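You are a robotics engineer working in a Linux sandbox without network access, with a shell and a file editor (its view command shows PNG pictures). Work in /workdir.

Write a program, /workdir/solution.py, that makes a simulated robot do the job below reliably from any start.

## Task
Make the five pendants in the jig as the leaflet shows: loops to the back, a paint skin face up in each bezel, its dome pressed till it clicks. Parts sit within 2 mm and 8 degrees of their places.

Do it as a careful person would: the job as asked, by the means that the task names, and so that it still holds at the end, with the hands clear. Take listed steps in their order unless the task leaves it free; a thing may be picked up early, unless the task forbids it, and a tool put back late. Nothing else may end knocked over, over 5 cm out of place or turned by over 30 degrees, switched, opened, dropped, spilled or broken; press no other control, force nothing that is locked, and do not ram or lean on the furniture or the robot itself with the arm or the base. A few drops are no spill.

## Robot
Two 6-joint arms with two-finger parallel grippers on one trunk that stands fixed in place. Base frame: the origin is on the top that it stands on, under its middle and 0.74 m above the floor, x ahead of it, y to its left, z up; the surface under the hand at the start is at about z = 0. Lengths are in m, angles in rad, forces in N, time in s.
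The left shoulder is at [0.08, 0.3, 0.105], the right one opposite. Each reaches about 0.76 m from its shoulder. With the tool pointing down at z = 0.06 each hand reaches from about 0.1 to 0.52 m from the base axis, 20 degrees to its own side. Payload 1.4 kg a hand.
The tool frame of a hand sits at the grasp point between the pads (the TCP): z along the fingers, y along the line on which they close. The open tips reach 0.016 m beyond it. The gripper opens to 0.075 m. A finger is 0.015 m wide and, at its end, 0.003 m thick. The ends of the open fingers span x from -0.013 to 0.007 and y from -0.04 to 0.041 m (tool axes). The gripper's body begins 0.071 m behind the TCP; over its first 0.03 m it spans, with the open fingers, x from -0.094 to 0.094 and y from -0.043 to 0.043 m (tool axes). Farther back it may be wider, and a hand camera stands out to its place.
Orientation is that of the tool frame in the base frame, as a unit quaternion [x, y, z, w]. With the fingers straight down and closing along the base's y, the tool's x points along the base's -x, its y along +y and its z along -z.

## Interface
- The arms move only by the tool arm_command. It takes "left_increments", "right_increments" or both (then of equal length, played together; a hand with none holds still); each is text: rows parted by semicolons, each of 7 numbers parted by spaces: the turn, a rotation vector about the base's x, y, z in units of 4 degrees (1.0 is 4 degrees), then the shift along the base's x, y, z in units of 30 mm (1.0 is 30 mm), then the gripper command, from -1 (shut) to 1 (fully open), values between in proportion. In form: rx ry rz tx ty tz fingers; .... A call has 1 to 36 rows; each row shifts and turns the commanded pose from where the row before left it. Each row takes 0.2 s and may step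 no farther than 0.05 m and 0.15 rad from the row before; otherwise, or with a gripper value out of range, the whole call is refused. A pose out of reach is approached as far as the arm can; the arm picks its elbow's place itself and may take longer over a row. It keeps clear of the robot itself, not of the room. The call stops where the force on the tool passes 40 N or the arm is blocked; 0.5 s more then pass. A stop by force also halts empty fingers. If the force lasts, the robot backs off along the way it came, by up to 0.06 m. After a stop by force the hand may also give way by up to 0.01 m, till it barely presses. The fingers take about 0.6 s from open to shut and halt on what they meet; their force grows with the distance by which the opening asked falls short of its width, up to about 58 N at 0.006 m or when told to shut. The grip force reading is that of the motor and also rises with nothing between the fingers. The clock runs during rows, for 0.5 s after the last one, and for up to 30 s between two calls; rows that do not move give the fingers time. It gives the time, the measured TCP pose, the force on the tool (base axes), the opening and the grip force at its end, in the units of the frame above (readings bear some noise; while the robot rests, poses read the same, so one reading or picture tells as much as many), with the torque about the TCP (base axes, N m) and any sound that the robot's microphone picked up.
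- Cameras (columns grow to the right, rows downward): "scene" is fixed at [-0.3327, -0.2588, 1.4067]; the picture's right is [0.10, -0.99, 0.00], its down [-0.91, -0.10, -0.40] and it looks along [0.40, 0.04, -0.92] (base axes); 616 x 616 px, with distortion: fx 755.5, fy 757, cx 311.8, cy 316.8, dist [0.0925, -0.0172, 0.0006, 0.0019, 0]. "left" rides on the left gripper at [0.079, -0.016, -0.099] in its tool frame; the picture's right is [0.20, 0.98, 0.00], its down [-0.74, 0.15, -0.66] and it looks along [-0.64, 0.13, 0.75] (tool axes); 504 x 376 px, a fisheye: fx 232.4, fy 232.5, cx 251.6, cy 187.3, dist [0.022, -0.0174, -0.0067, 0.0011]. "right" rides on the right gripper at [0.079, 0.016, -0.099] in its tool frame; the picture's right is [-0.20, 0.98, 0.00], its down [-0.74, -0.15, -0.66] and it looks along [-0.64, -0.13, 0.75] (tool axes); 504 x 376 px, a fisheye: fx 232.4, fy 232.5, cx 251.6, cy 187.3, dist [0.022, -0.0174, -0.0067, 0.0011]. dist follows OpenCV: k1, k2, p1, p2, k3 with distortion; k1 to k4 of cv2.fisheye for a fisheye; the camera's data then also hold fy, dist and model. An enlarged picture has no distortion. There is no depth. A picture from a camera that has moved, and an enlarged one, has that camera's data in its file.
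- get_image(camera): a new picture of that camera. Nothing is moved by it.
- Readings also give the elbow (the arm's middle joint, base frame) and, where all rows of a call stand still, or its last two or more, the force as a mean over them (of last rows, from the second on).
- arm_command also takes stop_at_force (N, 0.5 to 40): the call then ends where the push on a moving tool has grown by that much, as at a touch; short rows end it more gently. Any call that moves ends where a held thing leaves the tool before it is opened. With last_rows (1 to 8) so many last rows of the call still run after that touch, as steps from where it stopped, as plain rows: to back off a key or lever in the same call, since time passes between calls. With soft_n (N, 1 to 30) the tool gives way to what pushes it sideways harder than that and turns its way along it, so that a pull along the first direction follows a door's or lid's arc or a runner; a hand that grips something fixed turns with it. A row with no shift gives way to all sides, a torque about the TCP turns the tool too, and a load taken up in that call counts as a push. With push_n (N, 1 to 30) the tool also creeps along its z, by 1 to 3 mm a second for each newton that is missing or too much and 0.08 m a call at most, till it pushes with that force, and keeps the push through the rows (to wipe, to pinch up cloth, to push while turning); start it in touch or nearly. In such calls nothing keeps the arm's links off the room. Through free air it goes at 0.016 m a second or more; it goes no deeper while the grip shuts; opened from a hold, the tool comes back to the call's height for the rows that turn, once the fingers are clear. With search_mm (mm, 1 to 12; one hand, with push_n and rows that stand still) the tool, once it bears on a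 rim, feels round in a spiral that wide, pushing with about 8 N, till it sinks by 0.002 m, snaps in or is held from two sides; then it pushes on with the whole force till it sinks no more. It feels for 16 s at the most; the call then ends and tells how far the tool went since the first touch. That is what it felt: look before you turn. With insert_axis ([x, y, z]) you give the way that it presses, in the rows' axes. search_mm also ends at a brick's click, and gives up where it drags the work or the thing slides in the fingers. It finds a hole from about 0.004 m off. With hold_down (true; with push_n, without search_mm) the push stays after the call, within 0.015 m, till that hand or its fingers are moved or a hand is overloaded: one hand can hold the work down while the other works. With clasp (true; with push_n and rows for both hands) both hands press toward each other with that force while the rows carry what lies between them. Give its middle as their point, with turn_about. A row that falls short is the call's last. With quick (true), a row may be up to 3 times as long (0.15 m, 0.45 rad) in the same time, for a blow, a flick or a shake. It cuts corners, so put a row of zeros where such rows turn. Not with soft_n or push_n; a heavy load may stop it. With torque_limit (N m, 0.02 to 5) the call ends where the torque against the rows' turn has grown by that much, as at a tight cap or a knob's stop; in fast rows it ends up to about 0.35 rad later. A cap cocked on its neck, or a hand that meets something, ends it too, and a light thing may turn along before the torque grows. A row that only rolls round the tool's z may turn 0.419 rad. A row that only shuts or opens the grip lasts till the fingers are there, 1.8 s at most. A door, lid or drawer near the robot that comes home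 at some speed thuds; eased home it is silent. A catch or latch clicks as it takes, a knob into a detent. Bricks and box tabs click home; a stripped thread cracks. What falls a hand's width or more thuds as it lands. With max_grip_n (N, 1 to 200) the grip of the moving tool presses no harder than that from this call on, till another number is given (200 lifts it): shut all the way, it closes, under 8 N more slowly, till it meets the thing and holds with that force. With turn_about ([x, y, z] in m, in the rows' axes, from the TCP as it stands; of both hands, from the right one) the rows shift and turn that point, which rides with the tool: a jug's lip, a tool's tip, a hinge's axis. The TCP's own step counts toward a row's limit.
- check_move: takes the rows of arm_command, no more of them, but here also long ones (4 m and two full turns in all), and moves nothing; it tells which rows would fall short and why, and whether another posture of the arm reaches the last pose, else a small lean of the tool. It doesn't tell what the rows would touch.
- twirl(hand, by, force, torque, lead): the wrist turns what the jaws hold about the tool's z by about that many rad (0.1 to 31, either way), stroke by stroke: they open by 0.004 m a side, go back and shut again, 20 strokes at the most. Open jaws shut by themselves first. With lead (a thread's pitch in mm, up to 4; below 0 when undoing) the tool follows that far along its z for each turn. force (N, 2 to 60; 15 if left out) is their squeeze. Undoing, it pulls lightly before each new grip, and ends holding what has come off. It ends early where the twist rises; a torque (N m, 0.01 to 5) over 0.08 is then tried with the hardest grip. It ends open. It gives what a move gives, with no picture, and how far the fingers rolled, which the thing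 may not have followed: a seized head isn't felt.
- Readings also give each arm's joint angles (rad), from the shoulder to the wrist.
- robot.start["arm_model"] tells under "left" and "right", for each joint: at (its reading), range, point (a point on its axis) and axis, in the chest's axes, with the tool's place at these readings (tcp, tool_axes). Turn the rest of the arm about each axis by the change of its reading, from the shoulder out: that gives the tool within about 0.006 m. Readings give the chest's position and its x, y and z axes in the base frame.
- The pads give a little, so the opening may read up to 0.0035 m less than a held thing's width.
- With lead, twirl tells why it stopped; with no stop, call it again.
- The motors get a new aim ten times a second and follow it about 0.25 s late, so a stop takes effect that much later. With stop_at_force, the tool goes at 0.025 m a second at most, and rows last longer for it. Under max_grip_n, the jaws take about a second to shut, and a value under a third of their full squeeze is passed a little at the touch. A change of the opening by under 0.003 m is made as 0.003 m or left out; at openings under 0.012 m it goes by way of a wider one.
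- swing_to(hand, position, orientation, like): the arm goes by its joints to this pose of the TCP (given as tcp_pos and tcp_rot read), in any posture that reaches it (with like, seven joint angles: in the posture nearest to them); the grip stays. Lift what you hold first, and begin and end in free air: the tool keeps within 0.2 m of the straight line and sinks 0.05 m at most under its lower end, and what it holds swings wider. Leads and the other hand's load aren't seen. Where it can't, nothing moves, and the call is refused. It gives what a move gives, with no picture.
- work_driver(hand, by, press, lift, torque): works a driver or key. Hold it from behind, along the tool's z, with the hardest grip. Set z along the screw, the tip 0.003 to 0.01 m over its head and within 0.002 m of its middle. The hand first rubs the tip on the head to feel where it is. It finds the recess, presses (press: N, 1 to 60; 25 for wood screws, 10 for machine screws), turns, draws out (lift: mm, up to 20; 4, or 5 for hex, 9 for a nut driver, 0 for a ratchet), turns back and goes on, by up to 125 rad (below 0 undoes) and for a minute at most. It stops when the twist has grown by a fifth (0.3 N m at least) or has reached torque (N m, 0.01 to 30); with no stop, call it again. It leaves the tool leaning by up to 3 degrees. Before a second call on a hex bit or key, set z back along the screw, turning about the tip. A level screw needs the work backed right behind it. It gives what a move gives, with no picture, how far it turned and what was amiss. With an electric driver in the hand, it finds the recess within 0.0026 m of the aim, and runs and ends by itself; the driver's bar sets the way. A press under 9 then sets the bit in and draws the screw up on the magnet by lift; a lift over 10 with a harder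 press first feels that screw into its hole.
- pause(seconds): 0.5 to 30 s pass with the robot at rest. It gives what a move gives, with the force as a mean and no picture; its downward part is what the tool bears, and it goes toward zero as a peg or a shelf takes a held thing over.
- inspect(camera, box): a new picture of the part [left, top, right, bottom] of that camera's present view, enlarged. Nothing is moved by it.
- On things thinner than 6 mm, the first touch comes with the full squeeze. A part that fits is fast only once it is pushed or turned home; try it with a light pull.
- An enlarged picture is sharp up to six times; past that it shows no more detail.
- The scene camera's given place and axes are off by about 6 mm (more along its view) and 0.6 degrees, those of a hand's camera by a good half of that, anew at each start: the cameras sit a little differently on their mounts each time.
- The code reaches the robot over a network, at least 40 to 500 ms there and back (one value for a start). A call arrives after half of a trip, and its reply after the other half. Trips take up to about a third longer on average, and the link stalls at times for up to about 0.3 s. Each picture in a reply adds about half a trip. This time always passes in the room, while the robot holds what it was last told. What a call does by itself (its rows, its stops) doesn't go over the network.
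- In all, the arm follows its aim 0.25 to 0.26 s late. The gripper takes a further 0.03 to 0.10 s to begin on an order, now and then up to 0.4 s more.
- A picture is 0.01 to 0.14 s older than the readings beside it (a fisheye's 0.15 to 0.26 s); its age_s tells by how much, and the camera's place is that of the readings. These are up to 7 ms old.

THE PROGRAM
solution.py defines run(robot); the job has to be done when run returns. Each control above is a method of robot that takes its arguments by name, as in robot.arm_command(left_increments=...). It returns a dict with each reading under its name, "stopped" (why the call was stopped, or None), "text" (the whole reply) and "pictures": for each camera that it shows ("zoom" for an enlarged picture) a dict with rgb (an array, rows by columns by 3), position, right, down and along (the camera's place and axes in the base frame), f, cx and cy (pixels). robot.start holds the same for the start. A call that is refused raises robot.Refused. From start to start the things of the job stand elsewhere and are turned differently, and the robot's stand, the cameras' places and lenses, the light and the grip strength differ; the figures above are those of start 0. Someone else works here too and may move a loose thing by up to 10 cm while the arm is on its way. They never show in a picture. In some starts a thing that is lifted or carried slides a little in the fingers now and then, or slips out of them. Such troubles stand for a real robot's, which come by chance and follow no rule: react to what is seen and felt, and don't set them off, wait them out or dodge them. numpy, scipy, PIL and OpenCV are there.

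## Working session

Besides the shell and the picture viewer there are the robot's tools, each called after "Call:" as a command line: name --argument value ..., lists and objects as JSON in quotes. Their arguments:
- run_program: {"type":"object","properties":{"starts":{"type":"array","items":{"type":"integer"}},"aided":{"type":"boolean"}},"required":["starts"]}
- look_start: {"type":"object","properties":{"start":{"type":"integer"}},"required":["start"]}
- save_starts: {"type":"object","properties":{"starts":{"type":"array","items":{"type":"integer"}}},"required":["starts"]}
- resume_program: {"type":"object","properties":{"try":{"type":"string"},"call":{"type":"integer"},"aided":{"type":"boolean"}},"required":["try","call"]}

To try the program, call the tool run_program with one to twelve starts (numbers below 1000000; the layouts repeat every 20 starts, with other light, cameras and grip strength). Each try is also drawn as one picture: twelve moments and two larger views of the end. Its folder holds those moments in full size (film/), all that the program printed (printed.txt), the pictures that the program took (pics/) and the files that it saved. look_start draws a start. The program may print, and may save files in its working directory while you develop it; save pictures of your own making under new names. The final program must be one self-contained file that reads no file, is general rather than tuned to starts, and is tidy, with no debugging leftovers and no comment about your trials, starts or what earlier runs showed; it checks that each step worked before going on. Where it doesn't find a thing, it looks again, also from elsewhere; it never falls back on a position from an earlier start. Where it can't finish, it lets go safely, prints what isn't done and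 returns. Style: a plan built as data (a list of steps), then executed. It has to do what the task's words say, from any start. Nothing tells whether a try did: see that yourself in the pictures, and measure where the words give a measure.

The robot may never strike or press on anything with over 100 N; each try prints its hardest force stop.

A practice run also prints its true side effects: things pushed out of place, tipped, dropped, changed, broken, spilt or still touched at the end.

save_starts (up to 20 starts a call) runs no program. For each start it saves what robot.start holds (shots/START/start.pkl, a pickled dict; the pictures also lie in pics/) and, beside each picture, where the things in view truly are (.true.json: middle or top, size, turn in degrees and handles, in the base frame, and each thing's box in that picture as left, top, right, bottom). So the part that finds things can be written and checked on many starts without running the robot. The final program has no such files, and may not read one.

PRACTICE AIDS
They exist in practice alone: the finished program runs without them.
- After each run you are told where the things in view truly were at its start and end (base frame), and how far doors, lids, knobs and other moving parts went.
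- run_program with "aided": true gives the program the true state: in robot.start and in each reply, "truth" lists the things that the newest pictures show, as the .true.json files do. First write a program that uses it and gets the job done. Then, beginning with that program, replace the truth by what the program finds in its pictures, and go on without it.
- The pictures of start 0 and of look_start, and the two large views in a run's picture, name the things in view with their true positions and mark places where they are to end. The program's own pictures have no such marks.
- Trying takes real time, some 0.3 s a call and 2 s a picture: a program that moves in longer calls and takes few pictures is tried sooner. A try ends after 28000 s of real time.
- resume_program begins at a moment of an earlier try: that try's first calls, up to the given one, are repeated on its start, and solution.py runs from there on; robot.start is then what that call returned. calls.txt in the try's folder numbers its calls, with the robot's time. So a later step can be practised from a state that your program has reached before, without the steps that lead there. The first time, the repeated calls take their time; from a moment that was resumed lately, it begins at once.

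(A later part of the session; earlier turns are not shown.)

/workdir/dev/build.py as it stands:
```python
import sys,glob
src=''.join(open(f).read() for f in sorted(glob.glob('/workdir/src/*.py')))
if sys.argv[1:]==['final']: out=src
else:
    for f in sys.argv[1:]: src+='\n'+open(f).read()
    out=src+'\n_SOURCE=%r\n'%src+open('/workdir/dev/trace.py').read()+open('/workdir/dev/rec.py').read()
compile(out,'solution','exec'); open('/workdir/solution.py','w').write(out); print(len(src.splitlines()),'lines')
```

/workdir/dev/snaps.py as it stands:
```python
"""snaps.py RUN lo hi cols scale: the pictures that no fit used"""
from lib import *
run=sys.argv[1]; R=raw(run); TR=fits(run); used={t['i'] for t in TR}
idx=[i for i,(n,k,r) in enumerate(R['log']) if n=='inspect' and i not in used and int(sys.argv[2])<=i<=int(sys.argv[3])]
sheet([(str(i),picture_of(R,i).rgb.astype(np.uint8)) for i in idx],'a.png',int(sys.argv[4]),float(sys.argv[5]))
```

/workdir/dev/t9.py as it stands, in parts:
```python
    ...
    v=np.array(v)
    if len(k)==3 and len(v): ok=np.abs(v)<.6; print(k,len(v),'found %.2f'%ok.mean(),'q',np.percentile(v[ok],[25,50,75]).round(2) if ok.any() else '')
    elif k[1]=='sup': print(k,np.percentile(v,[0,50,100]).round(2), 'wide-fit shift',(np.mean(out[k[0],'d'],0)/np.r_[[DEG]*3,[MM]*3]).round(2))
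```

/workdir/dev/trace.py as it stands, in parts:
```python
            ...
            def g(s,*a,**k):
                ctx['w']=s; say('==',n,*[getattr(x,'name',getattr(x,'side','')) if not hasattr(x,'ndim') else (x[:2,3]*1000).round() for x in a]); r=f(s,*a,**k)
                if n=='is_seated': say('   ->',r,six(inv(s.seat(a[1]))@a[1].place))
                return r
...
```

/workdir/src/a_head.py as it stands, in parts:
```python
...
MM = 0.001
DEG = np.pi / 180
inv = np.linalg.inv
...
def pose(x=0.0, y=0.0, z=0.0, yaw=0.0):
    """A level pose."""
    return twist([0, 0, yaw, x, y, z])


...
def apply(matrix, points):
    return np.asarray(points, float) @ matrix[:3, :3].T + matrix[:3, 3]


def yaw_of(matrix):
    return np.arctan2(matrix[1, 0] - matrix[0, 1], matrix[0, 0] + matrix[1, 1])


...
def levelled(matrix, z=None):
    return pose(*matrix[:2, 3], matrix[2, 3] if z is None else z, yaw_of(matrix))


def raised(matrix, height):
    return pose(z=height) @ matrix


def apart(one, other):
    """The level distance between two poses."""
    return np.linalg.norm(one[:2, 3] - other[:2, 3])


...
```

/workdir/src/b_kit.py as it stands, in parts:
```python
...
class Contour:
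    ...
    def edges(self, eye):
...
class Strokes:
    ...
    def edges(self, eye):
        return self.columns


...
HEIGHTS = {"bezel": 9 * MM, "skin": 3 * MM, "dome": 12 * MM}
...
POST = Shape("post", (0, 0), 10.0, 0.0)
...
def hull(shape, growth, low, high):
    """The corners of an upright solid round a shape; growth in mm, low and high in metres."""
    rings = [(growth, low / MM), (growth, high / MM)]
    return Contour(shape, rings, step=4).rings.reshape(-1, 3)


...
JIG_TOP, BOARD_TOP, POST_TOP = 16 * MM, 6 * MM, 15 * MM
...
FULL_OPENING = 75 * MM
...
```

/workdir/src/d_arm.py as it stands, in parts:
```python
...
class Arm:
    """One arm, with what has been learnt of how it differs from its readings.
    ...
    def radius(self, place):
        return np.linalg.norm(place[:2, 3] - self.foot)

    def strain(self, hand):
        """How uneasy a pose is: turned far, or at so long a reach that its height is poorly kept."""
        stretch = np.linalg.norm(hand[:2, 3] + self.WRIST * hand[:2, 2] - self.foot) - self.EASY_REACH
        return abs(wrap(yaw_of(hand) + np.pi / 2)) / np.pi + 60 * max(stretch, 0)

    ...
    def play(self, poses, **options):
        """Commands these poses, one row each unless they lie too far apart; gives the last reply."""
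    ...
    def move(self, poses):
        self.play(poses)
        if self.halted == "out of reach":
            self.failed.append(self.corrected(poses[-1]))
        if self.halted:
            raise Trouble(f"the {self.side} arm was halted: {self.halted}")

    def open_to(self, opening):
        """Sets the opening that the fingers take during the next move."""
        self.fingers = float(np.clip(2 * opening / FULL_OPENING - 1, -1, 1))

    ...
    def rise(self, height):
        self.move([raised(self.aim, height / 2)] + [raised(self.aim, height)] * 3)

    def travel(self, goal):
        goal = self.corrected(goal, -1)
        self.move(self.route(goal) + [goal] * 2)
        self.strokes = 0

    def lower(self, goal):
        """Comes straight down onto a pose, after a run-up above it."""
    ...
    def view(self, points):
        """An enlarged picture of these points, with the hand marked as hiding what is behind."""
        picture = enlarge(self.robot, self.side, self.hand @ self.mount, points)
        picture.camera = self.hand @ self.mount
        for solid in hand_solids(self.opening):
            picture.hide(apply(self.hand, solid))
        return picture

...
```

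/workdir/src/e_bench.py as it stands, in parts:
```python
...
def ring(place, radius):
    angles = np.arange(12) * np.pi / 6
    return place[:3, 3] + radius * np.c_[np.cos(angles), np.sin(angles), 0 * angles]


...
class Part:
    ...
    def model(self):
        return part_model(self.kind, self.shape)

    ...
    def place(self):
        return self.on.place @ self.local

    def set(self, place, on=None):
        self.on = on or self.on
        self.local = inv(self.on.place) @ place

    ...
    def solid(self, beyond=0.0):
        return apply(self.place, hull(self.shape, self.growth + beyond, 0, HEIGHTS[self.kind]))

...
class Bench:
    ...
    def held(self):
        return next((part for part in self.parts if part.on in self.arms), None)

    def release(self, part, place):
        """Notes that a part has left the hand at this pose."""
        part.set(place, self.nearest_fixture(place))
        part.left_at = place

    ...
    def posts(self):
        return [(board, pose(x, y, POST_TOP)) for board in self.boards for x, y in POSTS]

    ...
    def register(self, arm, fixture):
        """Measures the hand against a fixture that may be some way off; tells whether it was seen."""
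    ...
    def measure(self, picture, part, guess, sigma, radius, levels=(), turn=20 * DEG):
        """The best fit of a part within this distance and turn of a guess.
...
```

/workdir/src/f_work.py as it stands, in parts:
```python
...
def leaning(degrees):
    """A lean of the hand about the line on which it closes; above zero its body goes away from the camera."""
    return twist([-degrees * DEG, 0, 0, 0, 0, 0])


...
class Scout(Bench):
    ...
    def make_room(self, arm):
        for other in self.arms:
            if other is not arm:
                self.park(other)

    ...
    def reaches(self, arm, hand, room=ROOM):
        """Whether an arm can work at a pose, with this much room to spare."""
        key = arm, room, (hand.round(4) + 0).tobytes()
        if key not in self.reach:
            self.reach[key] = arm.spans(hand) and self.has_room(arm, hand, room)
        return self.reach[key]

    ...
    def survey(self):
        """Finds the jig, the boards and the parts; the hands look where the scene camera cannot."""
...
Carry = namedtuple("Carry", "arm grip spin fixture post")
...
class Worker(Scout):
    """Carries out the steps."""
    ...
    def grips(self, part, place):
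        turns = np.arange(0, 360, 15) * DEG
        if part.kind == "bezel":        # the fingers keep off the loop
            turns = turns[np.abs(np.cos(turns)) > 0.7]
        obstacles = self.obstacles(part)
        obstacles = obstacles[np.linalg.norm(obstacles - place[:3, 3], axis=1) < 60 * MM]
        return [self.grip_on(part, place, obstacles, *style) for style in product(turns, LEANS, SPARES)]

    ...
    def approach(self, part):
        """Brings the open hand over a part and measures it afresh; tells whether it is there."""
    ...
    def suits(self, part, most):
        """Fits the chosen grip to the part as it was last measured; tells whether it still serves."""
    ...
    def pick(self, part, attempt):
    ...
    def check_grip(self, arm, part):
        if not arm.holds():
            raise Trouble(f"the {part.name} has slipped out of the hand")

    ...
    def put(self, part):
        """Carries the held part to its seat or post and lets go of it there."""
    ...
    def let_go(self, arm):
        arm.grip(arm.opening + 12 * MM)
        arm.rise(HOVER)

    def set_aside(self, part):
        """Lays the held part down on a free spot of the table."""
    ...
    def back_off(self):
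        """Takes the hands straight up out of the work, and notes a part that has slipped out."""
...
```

Call:
run_program --starts '[0,7]'

```text
start 0: the program ran to its end; ended at 1023 s after 502 calls; force stops 0; side effects: none; picture: runs/032_start0/film.png
truly, at the start (base frame, m): round bezel middle [0.184, -0.075, 0.02], turned -101.0 degrees; round paint skin middle [0.204, -0.432, 0.016], turned -93.0 degrees; oval bezel middle [0.253, 0.122, 0.02], turned -115.0 degrees; oval paint skin middle [0.296, 0.034, 0.016], turned -114.0 degrees; round bezel middle [0.254, -0.1, 0.02], turned -105.0 degrees; round paint skin middle [0.319, 0.1, 0.016], turned -109.0 degrees; square bezel middle [0.207, -0.009, 0.02], turned -102.0 degrees; square paint skin middle [0.213, -0.501, 0.016], turned -78.0 degrees; square bezel middle [0.229, 0.056, 0.02], turned -121.0 degrees; square paint skin middle [0.273, -0.032, 0.016], turned -99.0 degrees; round glass dome middle [0.139, -0.51, 0.021], turned -91.0 degrees; oval glass dome middle [0.222, -0.571, 0.021], turned -87.0 degrees; round glass dome middle [0.157, -0.649, 0.021], turned -83.0 degrees; square glass dome middle [0.131, -0.441, 0.021], turned -79.0 degrees; square glass dome middle [0.148, -0.58, 0.021], turned -75.0 degrees; leaflet middle [0.506, -0.311, 0.133], turned -98.0 degrees
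truly, at the end (base frame, m): round bezel middle [0.197, -0.073, 0.02], turned -97.0 degrees; round paint skin middle [0.171, -0.482, 0.016], turned 156.0 degrees; oval bezel middle [0.251, 0.13, 0.02], turned -65.0 degrees; oval paint skin middle [0.301, 0.042, 0.016], turned -110.0 degrees; round bezel middle [0.269, -0.094, 0.02], turned -126.0 degrees; round paint skin middle [0.32, 0.11, 0.016], turned -105.0 degrees; square bezel middle [0.214, -0.006, 0.02], turned -105.0 degrees; square paint skin middle [0.168, -0.547, 0.016], turned 100.0 degrees; square bezel middle [0.249, 0.054, 0.018], turned 44.0 degrees; square paint skin middle [0.289, -0.023, 0.016], turned -65.0 degrees; round glass dome middle [0.085, -0.554, 0.02], turned -106.0 degrees; oval glass dome middle [0.162, -0.616, 0.021], turned 114.0 degrees; round glass dome middle [0.082, -0.681, 0.021], turned 103.0 degrees; square glass dome middle [0.101, -0.472, 0.021], turned -91.0 degrees; square glass dome middle [0.089, -0.611, 0.021], turned 70.0 degrees; leaflet middle [0.506, -0.311, 0.133], turned -98.0 degrees
silver square bezel [0.66 0.59 1.7  1.21 1.07 0.9 ]
grip 6.6 0.0377
flat [-0.      0.0011  0.0059]
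sweep [ 0.0006 -0.0106  0.0091] None
sweep [0.0022 0.0144 0.0013] None
down [-0.0004 -0.0004  0.0048]
gold square bezel [ 1.45  0.71  1.49  1.19  2.13 -1.12]
grip 6.5 0.0476

start 7: the program ran to its end; ended at 268 s after 133 calls; force stops 0; side effects: none; picture: runs/032_start7/film.png
truly, at the start (base frame, m): round bezel middle [0.193, -0.091, 0.02], turned -68.0 degrees; round paint skin middle [0.277, -0.469, 0.016], turned -116.0 degrees; oval bezel middle [0.143, 0.112, 0.02], turned -82.0 degrees; oval paint skin middle [0.227, 0.061, 0.016], turned -81.0 degrees; round bezel middle [0.265, -0.073, 0.02], turned -72.0 degrees; round paint skin middle [0.21, 0.129, 0.016], turned -76.0 degrees; square bezel middle [0.176, -0.023, 0.02], turned -69.0 degrees; square paint skin middle [0.258, -0.536, 0.016], turned -101.0 degrees; square bezel middle [0.16, 0.044, 0.02], turned -88.0 degrees; square paint skin middle [0.244, -0.006, 0.016], turned -66.0 degrees; round glass dome middle [0.187, -0.516, 0.021], turned -114.0 degrees; oval glass dome middle [0.239, -0.604, 0.021], turned -110.0 degrees; round glass dome middle [0.149, -0.651, 0.021], turned -106.0 degrees; square glass dome middle [0.206, -0.449, 0.021], turned -102.0 degrees; square glass dome middle [0.168, -0.583, 0.021], turned -98.0 degrees; leaflet middle [0.492, -0.397, 0.133], turned -94.0 degrees
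truly, at the end (base frame, m): round bezel middle [0.194, -0.091, 0.02], turned -68.0 degrees; round paint skin middle [0.277, -0.469, 0.016], turned -116.0 degrees; oval bezel middle [0.143, 0.112, 0.02], turned -82.0 degrees; oval paint skin middle [0.228, 0.061, 0.016], turned -81.0 degrees; round bezel middle [0.265, -0.073, 0.02], turned -72.0 degrees; round paint skin middle [0.211, 0.129, 0.016], turned -76.0 degrees; square bezel middle [0.169, -0.019, 0.02], turned 43.0 degrees; square paint skin middle [0.258, -0.536, 0.016], turned -101.0 degrees; square bezel middle [0.128, 0.042, 0.013], turned -74.0 degrees; square paint skin middle [0.245, -0.006, 0.016], turned -66.0 degrees; round glass dome middle [0.187, -0.516, 0.021], turned -114.0 degrees; oval glass dome middle [0.239, -0.604, 0.021], turned -110.0 degrees; round glass dome middle [0.149, -0.651, 0.021], turned -106.0 degrees; square glass dome middle [0.206, -0.449, 0.021], turned -102.0 degrees; square glass dome middle [0.168, -0.583, 0.021], turned -98.0 degrees; bezel board middle [0.2, 0.019, 0.008], turned -76.0 degrees
silver square bezel [ 1.52  0.66  1.6   1.33  2.   -0.71]
grip 6.9 0.0376
flat [0.0016 0.0021 0.0017]
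sweep [ 0.0013 -0.0118  0.011 ] None
sweep [0.0031 0.0146 0.0077] None
down [-0.0001  0.001   0.0052]
gold square bezel [0.94 0.73 1.46 1.29 1.05 0.96]
grip 6.6 0.0475
```

```bash
cd /workdir; grep -E "PRINT" runs/032_start0/trace.txt | cut -c1-150 | sed 's/PRINT//' | tr '\n' ';' | sed 's/  */ /g'; echo;  grep -E "PRINT" runs/032_start7/trace.txt | cut -c1-150 | tail -12; cd dev; python3 snaps.py 032_start0 20 550 8 0.38
```

```text
25 silver square bezel [0.66 0.59 1.7 1.21 1.07 0.9 ];33 grip 6.6 0.0377;35 flat [-0. 0.0011 0.0059];49 sweep [ 0.0006 -0.0106 0.0091] None;51 sweep [0.0022 0.0144 0.0013] None;61 down [-0.0004 -0.0004 0.0048];78 gold square bezel [ 1.45 0.71 1.49 1.19 2.13 -1.12];87 grip 6.5 0.0476;89 flat [0.0002 0.0035 0.0014];99 sweep [-0.0055 -0.0175 0.0165] None;101 sweep [0.0001 0.0117 0.0135] stopped in row 6 (right hand): the held thing left the tool; the commanded pose is now the measured one;106 TROUBLE gold square bezel the right arm was halted: stopped in row 18 (right hand): the held thing left the tool; the commanded pose is now ;122 silver round bezel [0.37 0.51 1.85 1.21 1.12 0.77];131 grip 7.0 0.0405;133 flat [-0.001 0.0033 0.0031];145 sweep [ 0.0018 -0.0093 0.0089] None;147 sweep [0.0011 0.0162 0.0047] None;153 down [-0.0008 -0.0003 0.0046];173 copper oval bezel [0.39 0.55 1.79 1.27 1.16 0.66];182 grip 6.2 0.0347;184 flat [0.0012 0.0013 0.0029];198 sweep [-0.0015 -0.0091 0.0117] None;200 sweep [0.0006 0.0199 0.0048] None;206 down [0.0003 0.0003 0.0065];221 purple square skin [0.7 0.89 1.17 1.4 1.04 0.98];230 grip 6.6 0.0326;232 flat [ 0. 0.0038 -0.0014];244 sweep [-0.0006 -0.0109 0.0082] None;246 sweep [-0.0026 0.0155 0.0063] None;252 down [0.0007 0.0008 0.005 ];272 orange square skin [-1.26 0.52 1.83 1.27 1.19 0.61];281 grip 6.4 0.0425;283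 flat [ 0.0007 0.0022 -0.0025];295 sweep [ 0.0021 -0.0068 0.0087] None;297 sweep [0.0011 0.0153 0.0057] None;301 down [-0.0001 -0. 0.0043];319 pink round skin [-1.16 0.37 2.07 1.21 1.22 0.54];330 grip 5.1 0.0354;332 flat [-0.0002 0.0028 -0.0024];342 sweep [ 0.0028 -0.0113 0.012 ] None;344 sweep [0.0001 0.0157 0.0068] None;350 down [-0.0004 0.0007 0.0048];367 clear square dome [-1.62 0.57 1.75 1.25 1.12 0.77];378 grip 6.1 0.0425;380 flat [-0.0002 0.0046 0.0064];390 sweep [ 0.005 -0.0147 0.0071] None;392 sweep [0.0063 0.0089 0.0063] None;399 down [0.0003 0.0005 0.0036];418 clear oval dome [-1.47 0.59 1.7 1.2 1.06 0.92];429 grip 5.8 0.0299;431 flat [-0.0005 0.0028 0.0002];441 sweep [ 0.0043 -0.0127 0.0097] None;443 sweep [0.0031 0.015 0.0053] None;449 down [ 0.0001 -0.0002 0.0063];465 clear round dome [-1.72 0.71 1.5 1.23 1.03 1.04];474 grip 6.5 0.0354;476 flat [-0.0016 0.0019 0.0035];486 sweep [ 0.0035 -0.0132 0.0082] None;488 sweep [0.0044 0.0113 0.0076] None;497 down [-0.0001 -0.0007 0.008 ];
50 PRINT silver square bezel [ 1.52  0.66  1.6   1.33  2.   -0.71]
59 PRINT grip 6.9 0.0376
61 PRINT flat [0.0016 0.0021 0.0017]
73 PRINT sweep [ 0.0013 -0.0118  0.011 ] None
75 PRINT sweep [0.0031 0.0146 0.0077] None
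83 PRINT down [-0.0001  0.001   0.0052]
101 PRINT gold square bezel [0.94 0.73 1.46 1.29 1.05 0.96]
110 PRINT grip 6.6 0.0475
112 PRINT flat [-0.0019  0.002   0.0023]
126 PRINT sweep [ 0.004  -0.0154  0.0192] None
128 PRINT sweep [0.002  0.0101 0.0189] None
131 PRINT TROUBLE gold square bezel the right arm was halted: stopped in row 16 (right hand): the held thing left the tool; the commanded pose is now 
```

View /workdir/dev/a.png

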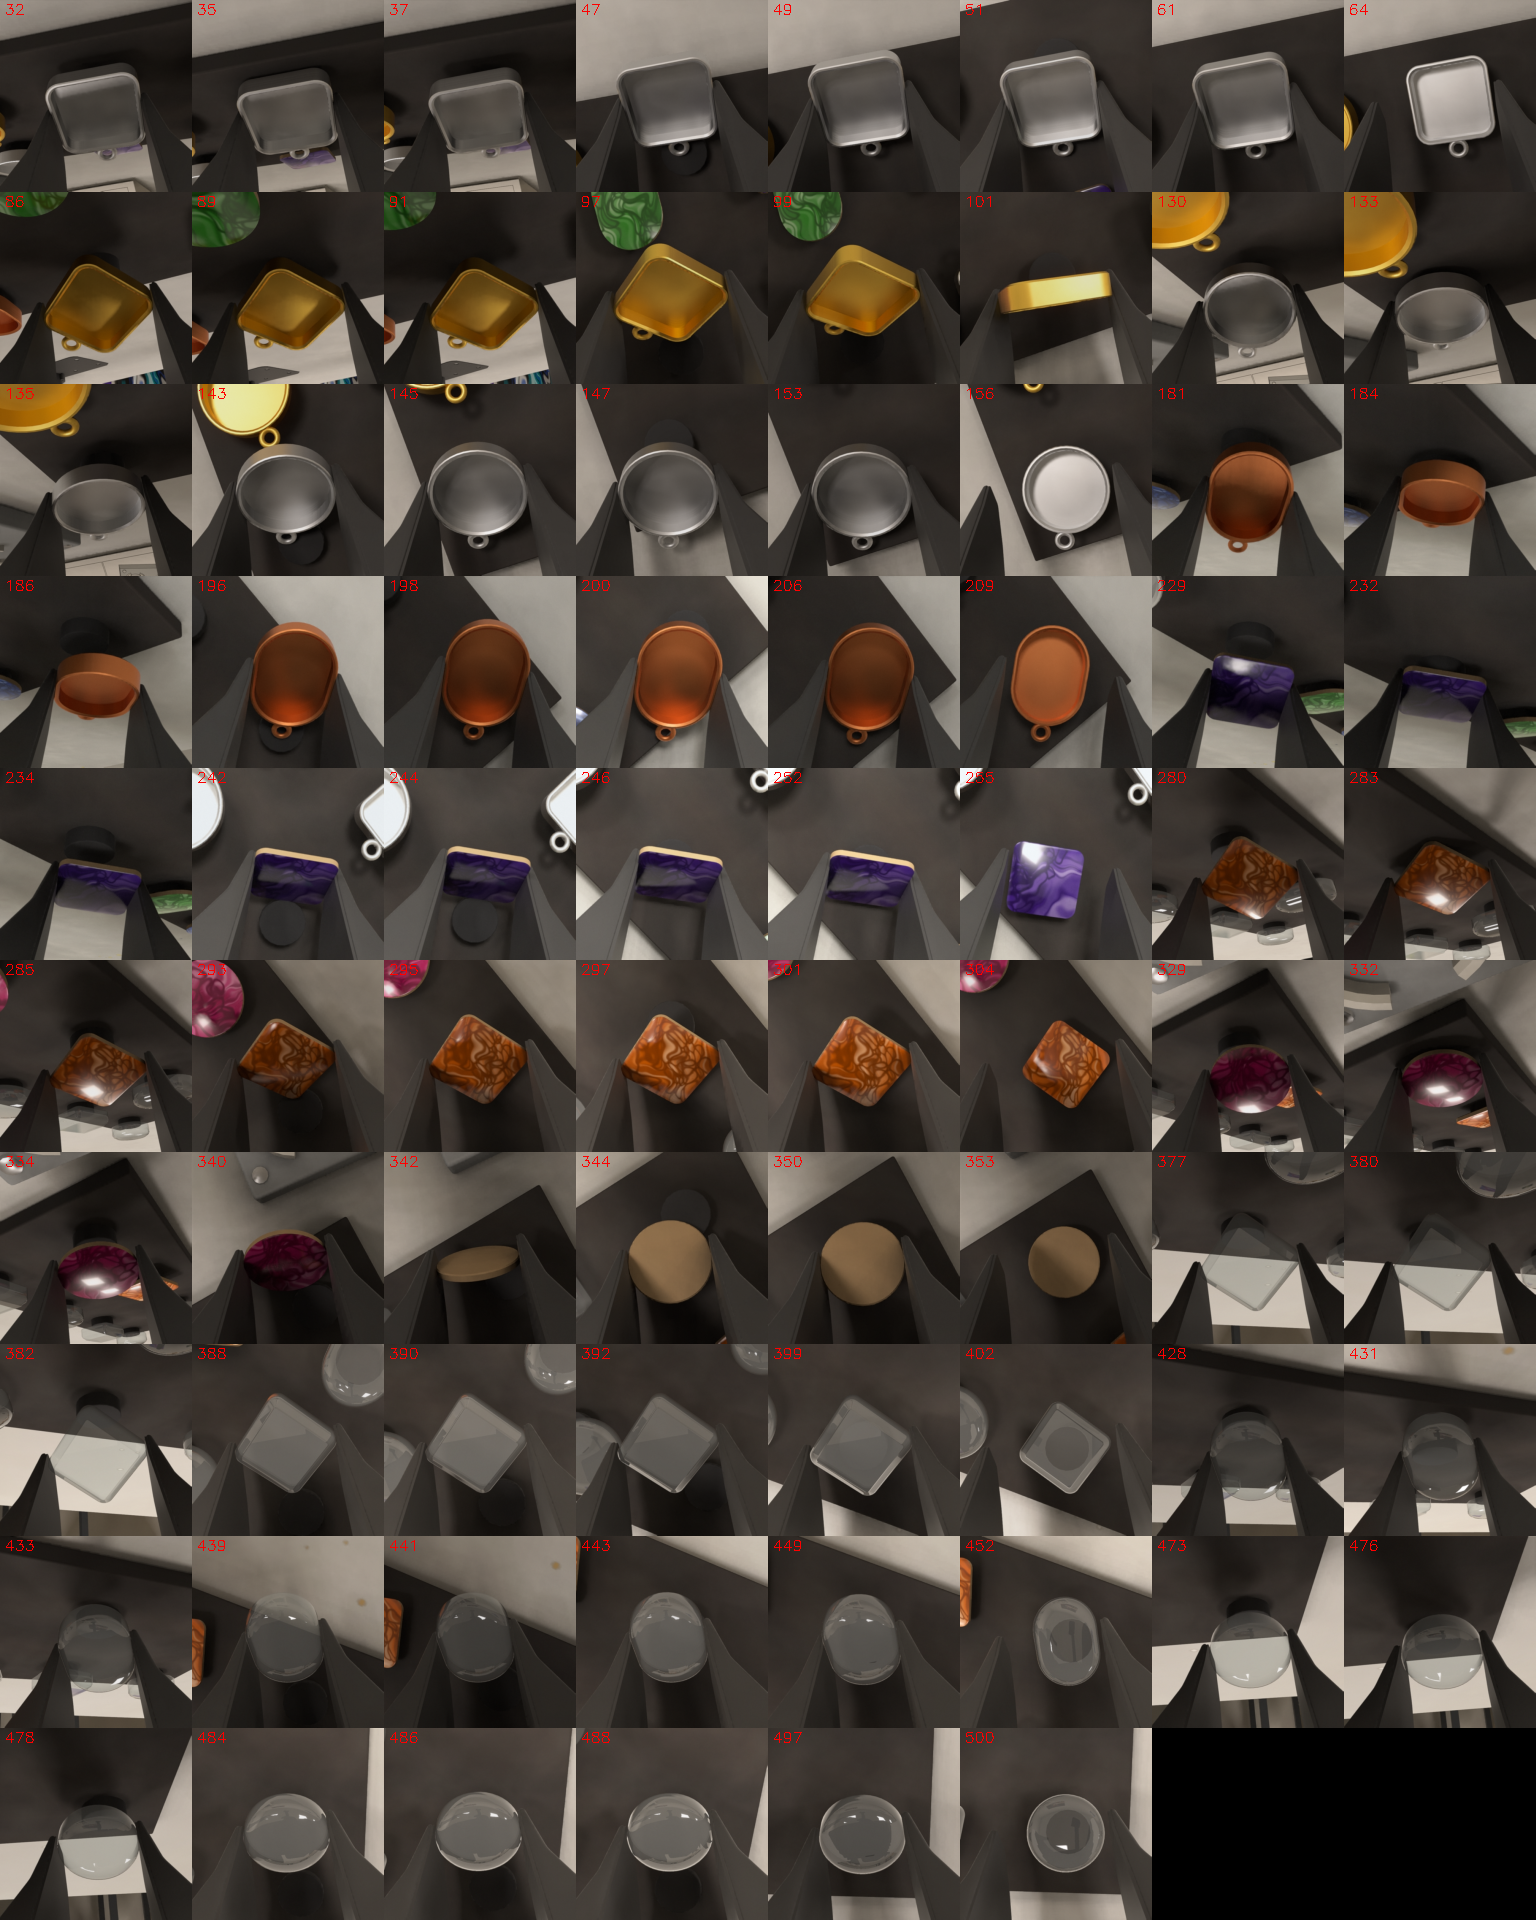

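```bash
cd /workdir
cat > dev/x10.py <<'E'

PICK,TRIP=30,-30
def trip(s,part,force):
    arm=part.on
    spot=min((pose(x*MM,67*MM,-JIG_TOP) for x in (-76,76)),key=lambda p:abs(arm.radius(s.jig.place@p)-.3))
    def snap(): arm.view(ring(arm.hand,45*MM))
    def at(y,z,lean=TRIP): return s.jig.place@spot@pose(0,y,z)@leaning(lean)
    body=apply(part.local,np.vstack([hull(part.shape,part.growth,0,HEIGHTS[part.kind]),part.model.edges(np.array([0,0,1.]))[0]]))
    low=min(apply(leaning(TRIP-t),body)[:,2].min() for t in (0,15,30,45)); front=-apply(leaning(TRIP),body)[:,1].min()
    h=max(2.5*MM-low,25*MM); y0=front+8*MM
    arm.lower(at(10*MM,50*MM,0)); s.check_grip(arm,part); s.register(arm,s.jig)
    arm.travel(at(y0,h+30*MM)); arm.lower(at(y0,h+10*MM)); arm.lower(at(y0,h)); snap()
    r=arm.play([arm.aim]*2,max_grip_n=force)
    step=-s.jig.place[:3,1]*(y0+14*MM)
    for half in range(2):
        r=arm.play([pose(*(step/2*k/5))@arm.aim for k in (1,2,3,4,5,5)]); snap(); print('sweep',(1000*(inv(s.jig.place@spot)@arm.hand)[:3,3]).round(1),round(h*1000),arm.halted)
    arm.rise(15*MM); snap()
    arm.move([at(y*MM,h+15*MM) for y in (0,15,30,45,45)]); arm.lower(at(45*MM,18*MM)); snap()
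    s.release(part,levelled(at(45*MM,0),0)); s.let_go(arm); snap()
    return at(45*MM,0)
def run(robot):
    global LEANS
    w=Worker(robot); w.survey(); usual=LEANS
    for name,force in NAMES:
        part=min((p for p in w.parts if p.name==name and not p.done),key=lambda p:abs(min(a.radius(p.place) for a in w.arms)-.28))
        try:
            home=min(w.posts(),key=lambda b:apart(b[0].place@b[1],part.place))
            LEANS=(PICK,); G=[g for g in w.grips(part,part.place) if g.cost<4]; LEANS=usual
            arms=sorted(w.arms,key=lambda a:a.radius(w.jig.place))[:1+(abs(w.jig.place[1,3])<.15)]
            O=sorted(((a,g) for a in arms for g in G),key=lambda o:o[1].cost+o[0].strain(part.place@o[1].hand)+abs(np.sin(o[1].turn))*(part.kind=='bezel'))
            o=next((o for o in O if w.reaches(o[0],part.place@o[1].hand)),None)
            if not o: print('skip',name); continue
            w.carry=Carry(*o,0,w.jig,None); print(name,o[0].side,round(o[1].turn/DEG))
            w.approach(part); w.suits(part,9); w.pick(part,0)
            there=trip(w,part,force); part.done.add('x'); arm=o[0]
            arm.open_to(FULL_OPENING); arm.travel(raised(levelled(there),45*MM)); w.register(arm,w.jig); arm.view(ring(there,50*MM))
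            # clear the spot: back to its own post, whichever side is up
            part.missing=False; part.done.add('x')
            f=w.measure(arm.view(ring(there,50*MM)),part,levelled(there,0),(3,10,10,3),30*MM,turn=np.pi); print('found %.2f'%f.support,(f.pose[:3,3]*1000).round())
            part.set(f.pose)
            way=w.way(part,part.place,home[0].place@home[1]@pose(yaw=-np.pi/2-yaw_of(home[0].place)),w.grips(part,part.place),9)
            w.carry=Carry(*way,home[0],home[1]@pose(yaw=-np.pi/2-yaw_of(home[0].place))); w.approach(part); w.suits(part,9); w.pick(part,0); part.done.add('x'); w.put(part); part.on is not None and w.carry.arm.view(part.solid(10))
        except Trouble as t:
            print('TROUBLE',name,t); w.back_off()
            if w.held(): w.set_aside(w.held())
            part.done.add('x')
    w.make_room(None)
NAMES=[(n,4) for n in ('pink round skin','purple square skin','orange square skin','green oval skin','clear square dome','clear oval dome','clear round dome','silver square bezel','silver round bezel','copper oval bezel')]
E
python3 dev/build.py dev/x10.py
```

```text
1834 lines
```

Call:
run_program --starts '[0,18]'

```text
start 0: the program ran to its end; ended at 198 s after 116 calls; force stops 0; side effects: none; picture: runs/033_start0/film.png
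truly, at the start (base frame, m): round bezel middle [0.184, -0.075, 0.02], turned -101.0 degrees; round paint skin middle [0.204, -0.432, 0.016], turned -93.0 degrees; oval bezel middle [0.253, 0.122, 0.02], turned -115.0 degrees; oval paint skin middle [0.296, 0.034, 0.016], turned -114.0 degrees; round bezel middle [0.254, -0.1, 0.02], turned -105.0 degrees; round paint skin middle [0.319, 0.1, 0.016], turned -109.0 degrees; square bezel middle [0.207, -0.009, 0.02], turned -102.0 degrees; square paint skin middle [0.213, -0.501, 0.016], turned -78.0 degrees; square bezel middle [0.229, 0.056, 0.02], turned -121.0 degrees; square paint skin middle [0.273, -0.032, 0.016], turned -99.0 degrees; round glass dome middle [0.139, -0.51, 0.021], turned -91.0 degrees; oval glass dome middle [0.222, -0.571, 0.021], turned -87.0 degrees; round glass dome middle [0.157, -0.649, 0.021], turned -83.0 degrees; square glass dome middle [0.131, -0.441, 0.021], turned -79.0 degrees; square glass dome middle [0.148, -0.58, 0.021], turned -75.0 degrees; leaflet middle [0.506, -0.311, 0.133], turned -98.0 degrees
truly, at the end (base frame, m): round bezel middle [0.184, -0.075, 0.02], turned -101.0 degrees; round paint skin middle [0.203, -0.432, 0.016], turned -82.0 degrees; oval bezel middle [0.253, 0.122, 0.02], turned -115.0 degrees; oval paint skin middle [0.296, 0.033, 0.016], turned -114.0 degrees; round bezel middle [0.254, -0.1, 0.02], turned -105.0 degrees; round paint skin middle [0.319, 0.099, 0.016], turned -109.0 degrees; square bezel middle [0.207, -0.009, 0.02], turned -102.0 degrees; square paint skin middle [0.213, -0.501, 0.016], turned -78.0 degrees; square bezel middle [0.229, 0.055, 0.02], turned -121.0 degrees; square paint skin middle [0.367, -0.204, 0.001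], turned 90.0 degrees; round glass dome middle [0.139, -0.51, 0.021], turned -91.0 degrees; oval glass dome middle [0.222, -0.571, 0.021], turned -87.0 degrees; round glass dome middle [0.157, -0.649, 0.021], turned -83.0 degrees; square glass dome middle [0.131, -0.441, 0.021], turned -79.0 degrees; square glass dome middle [0.148, -0.58, 0.021], turned -75.0 degrees; leaflet middle [0.51, -0.313, 0.133], turned -99.0 degrees
pink round skin right 0
sweep [ 1.4  6.6 22. ] 25 None
sweep [ 0.9 -1.9 26.4] 25 None
found 0.98 [ 365. -212.   -2.]
purple square skin right 180
sweep [ 2.5 12.  24.7] 25 None
sweep [ 1.1 -0.8 26.8] 25 None
found 0.99 [ 366. -211.   -4.]
Traceback (most recent call last):
  File "solution.py", line 1923, in run
    try: _run(rec)
         ~~~~^^^^^
  File "solution.py", line 1828, in run
    w.carry=Carry(*way,home[0],home[1]@pose(yaw=-np.pi/2-yaw_of(home[0].place))); w.approach(part); w.suits(part,9); w.pick(part,0); part.done.add('x'); w.put(part); part.on is not None and w.carry.arm.view(part.solid(10))
            ~~~~~^^^^^^^^^^^^^^^^^^^^^^^^^^^^^^^^^^^^^^^^^^^^^^^^^^^^^^^^^^^^^^^
TypeError: Value after * must be an iterable, not NoneType

start 18: the program ran to its end; ended at 360 s after 193 calls; force stops 0; side effects: none; picture: runs/033_start18/film.png
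truly, at the start (base frame, m): round bezel middle [0.208, 0.183, 0.02], turned -99.0 degrees; round paint skin middle [0.309, -0.263, 0.016], turned -123.0 degrees; oval bezel middle [0.268, 0.383, 0.02], turned -113.0 degrees; oval paint skin middle [0.315, 0.296, 0.016], turned -112.0 degrees; round bezel middle [0.279, 0.161, 0.02], turned -103.0 degrees; round paint skin middle [0.335, 0.363, 0.016], turned -107.0 degrees; square bezel middle [0.228, 0.25, 0.02], turned -100.0 degrees; square paint skin middle [0.282, -0.328, 0.016], turned -108.0 degrees; square bezel middle [0.248, 0.315, 0.02], turned -119.0 degrees; square paint skin middle [0.295, 0.229, 0.016], turned -97.0 degrees; round glass dome middle [0.214, -0.299, 0.021], turned -121.0 degrees; oval glass dome middle [0.255, -0.392, 0.021], turned -117.0 degrees; round glass dome middle [0.16, -0.429, 0.021], turned -113.0 degrees; square glass dome middle [0.241, -0.235, 0.021], turned -109.0 degrees; square glass dome middle [0.187, -0.364, 0.021], turned -105.0 degrees; bezel board middle [0.27, 0.273, 0.008], turned -107.0 degrees
truly, at the end (base frame, m): round bezel middle [0.208, 0.183, 0.02], turned -99.0 degrees; round paint skin middle [0.309, -0.264, 0.016], turned -42.0 degrees; oval bezel middle [0.268, 0.383, 0.02], turned -113.0 degrees; oval paint skin middle [0.315, 0.296, 0.016], turned -112.0 degrees; round bezel middle [0.279, 0.161, 0.02], turned -103.0 degrees; round paint skin middle [0.335, 0.363, 0.016], turned -107.0 degrees; square bezel middle [0.228, 0.25, 0.02], turned -100.0 degrees; square paint skin middle [0.365, -0.107, 0.001], turned 1.0 degrees; square bezel middle [0.248, 0.315, 0.02], turned -119.0 degrees; square paint skin middle [0.295, 0.229, 0.016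], turned -89.0 degrees; oval glass dome middle [0.255, -0.392, 0.021], turned -117.0 degrees; round glass dome middle [0.16, -0.429, 0.021], turned -113.0 degrees; square glass dome middle [0.241, -0.235, 0.021], turned -109.0 degrees; square glass dome middle [0.187, -0.364, 0.021], turned -105.0 degrees; bezel board middle [0.27, 0.273, 0.008], turned -107.0 degrees; leaflet middle [0.53, -0.026, 0.133], turned -92.0 degrees
pink round skin right 315
sweep [ 2.9 11.2 20.7] 25 None
sweep [ 0.6  2.8 24.2] 25 None
found 0.95 [ 363. -108.   -3.]
purple square skin left 0
sweep [-3.9  7.  19.1] 25 None
sweep [-1.9 -5.  22.7] 25 None
found 1.00 [361.  35.  -2.]
Traceback (most recent call last):
  File "solution.py", line 1923, in run
    try: _run(rec)
         ~~~~^^^^^
  File "solution.py", line 1828, in run
    w.carry=Carry(*way,home[0],home[1]@pose(yaw=-np.pi/2-yaw_of(home[0].place))); w.approach(part); w.suits(part,9); w.pick(part,0); part.done.add('x'); w.put(part); part.on is not None and w.carry.arm.view(part.solid(10))
            ~~~~~^^^^^^^^^^^^^^^^^^^^^^^^^^^^^^^^^^^^^^^^^^^^^^^^^^^^^^^^^^^^^^^
TypeError: Value after * must be an iterable, not NoneType
```

```bash
cd /workdir; ls; ls runs | tail -20; wc -l src/*.py
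```

```text
dev
keep
pics
runs
shots
solution.py
src
start0
024_start7
024_start9
025_start15
025_start4
025_start7
026_start22
026_start23
026_start31
026_start32
026_start33
026_start34
027_start0
028_start0
029_start0
030_start0
031_start0
032_start0
032_start7
033_start0
033_start18
   92 src/a_head.py
  204 src/b_kit.py
  173 src/c_vision.py
  284 src/d_arm.py
  423 src/e_bench.py
  546 src/f_work.py
   63 src/g_plan.py
 1785 total
```

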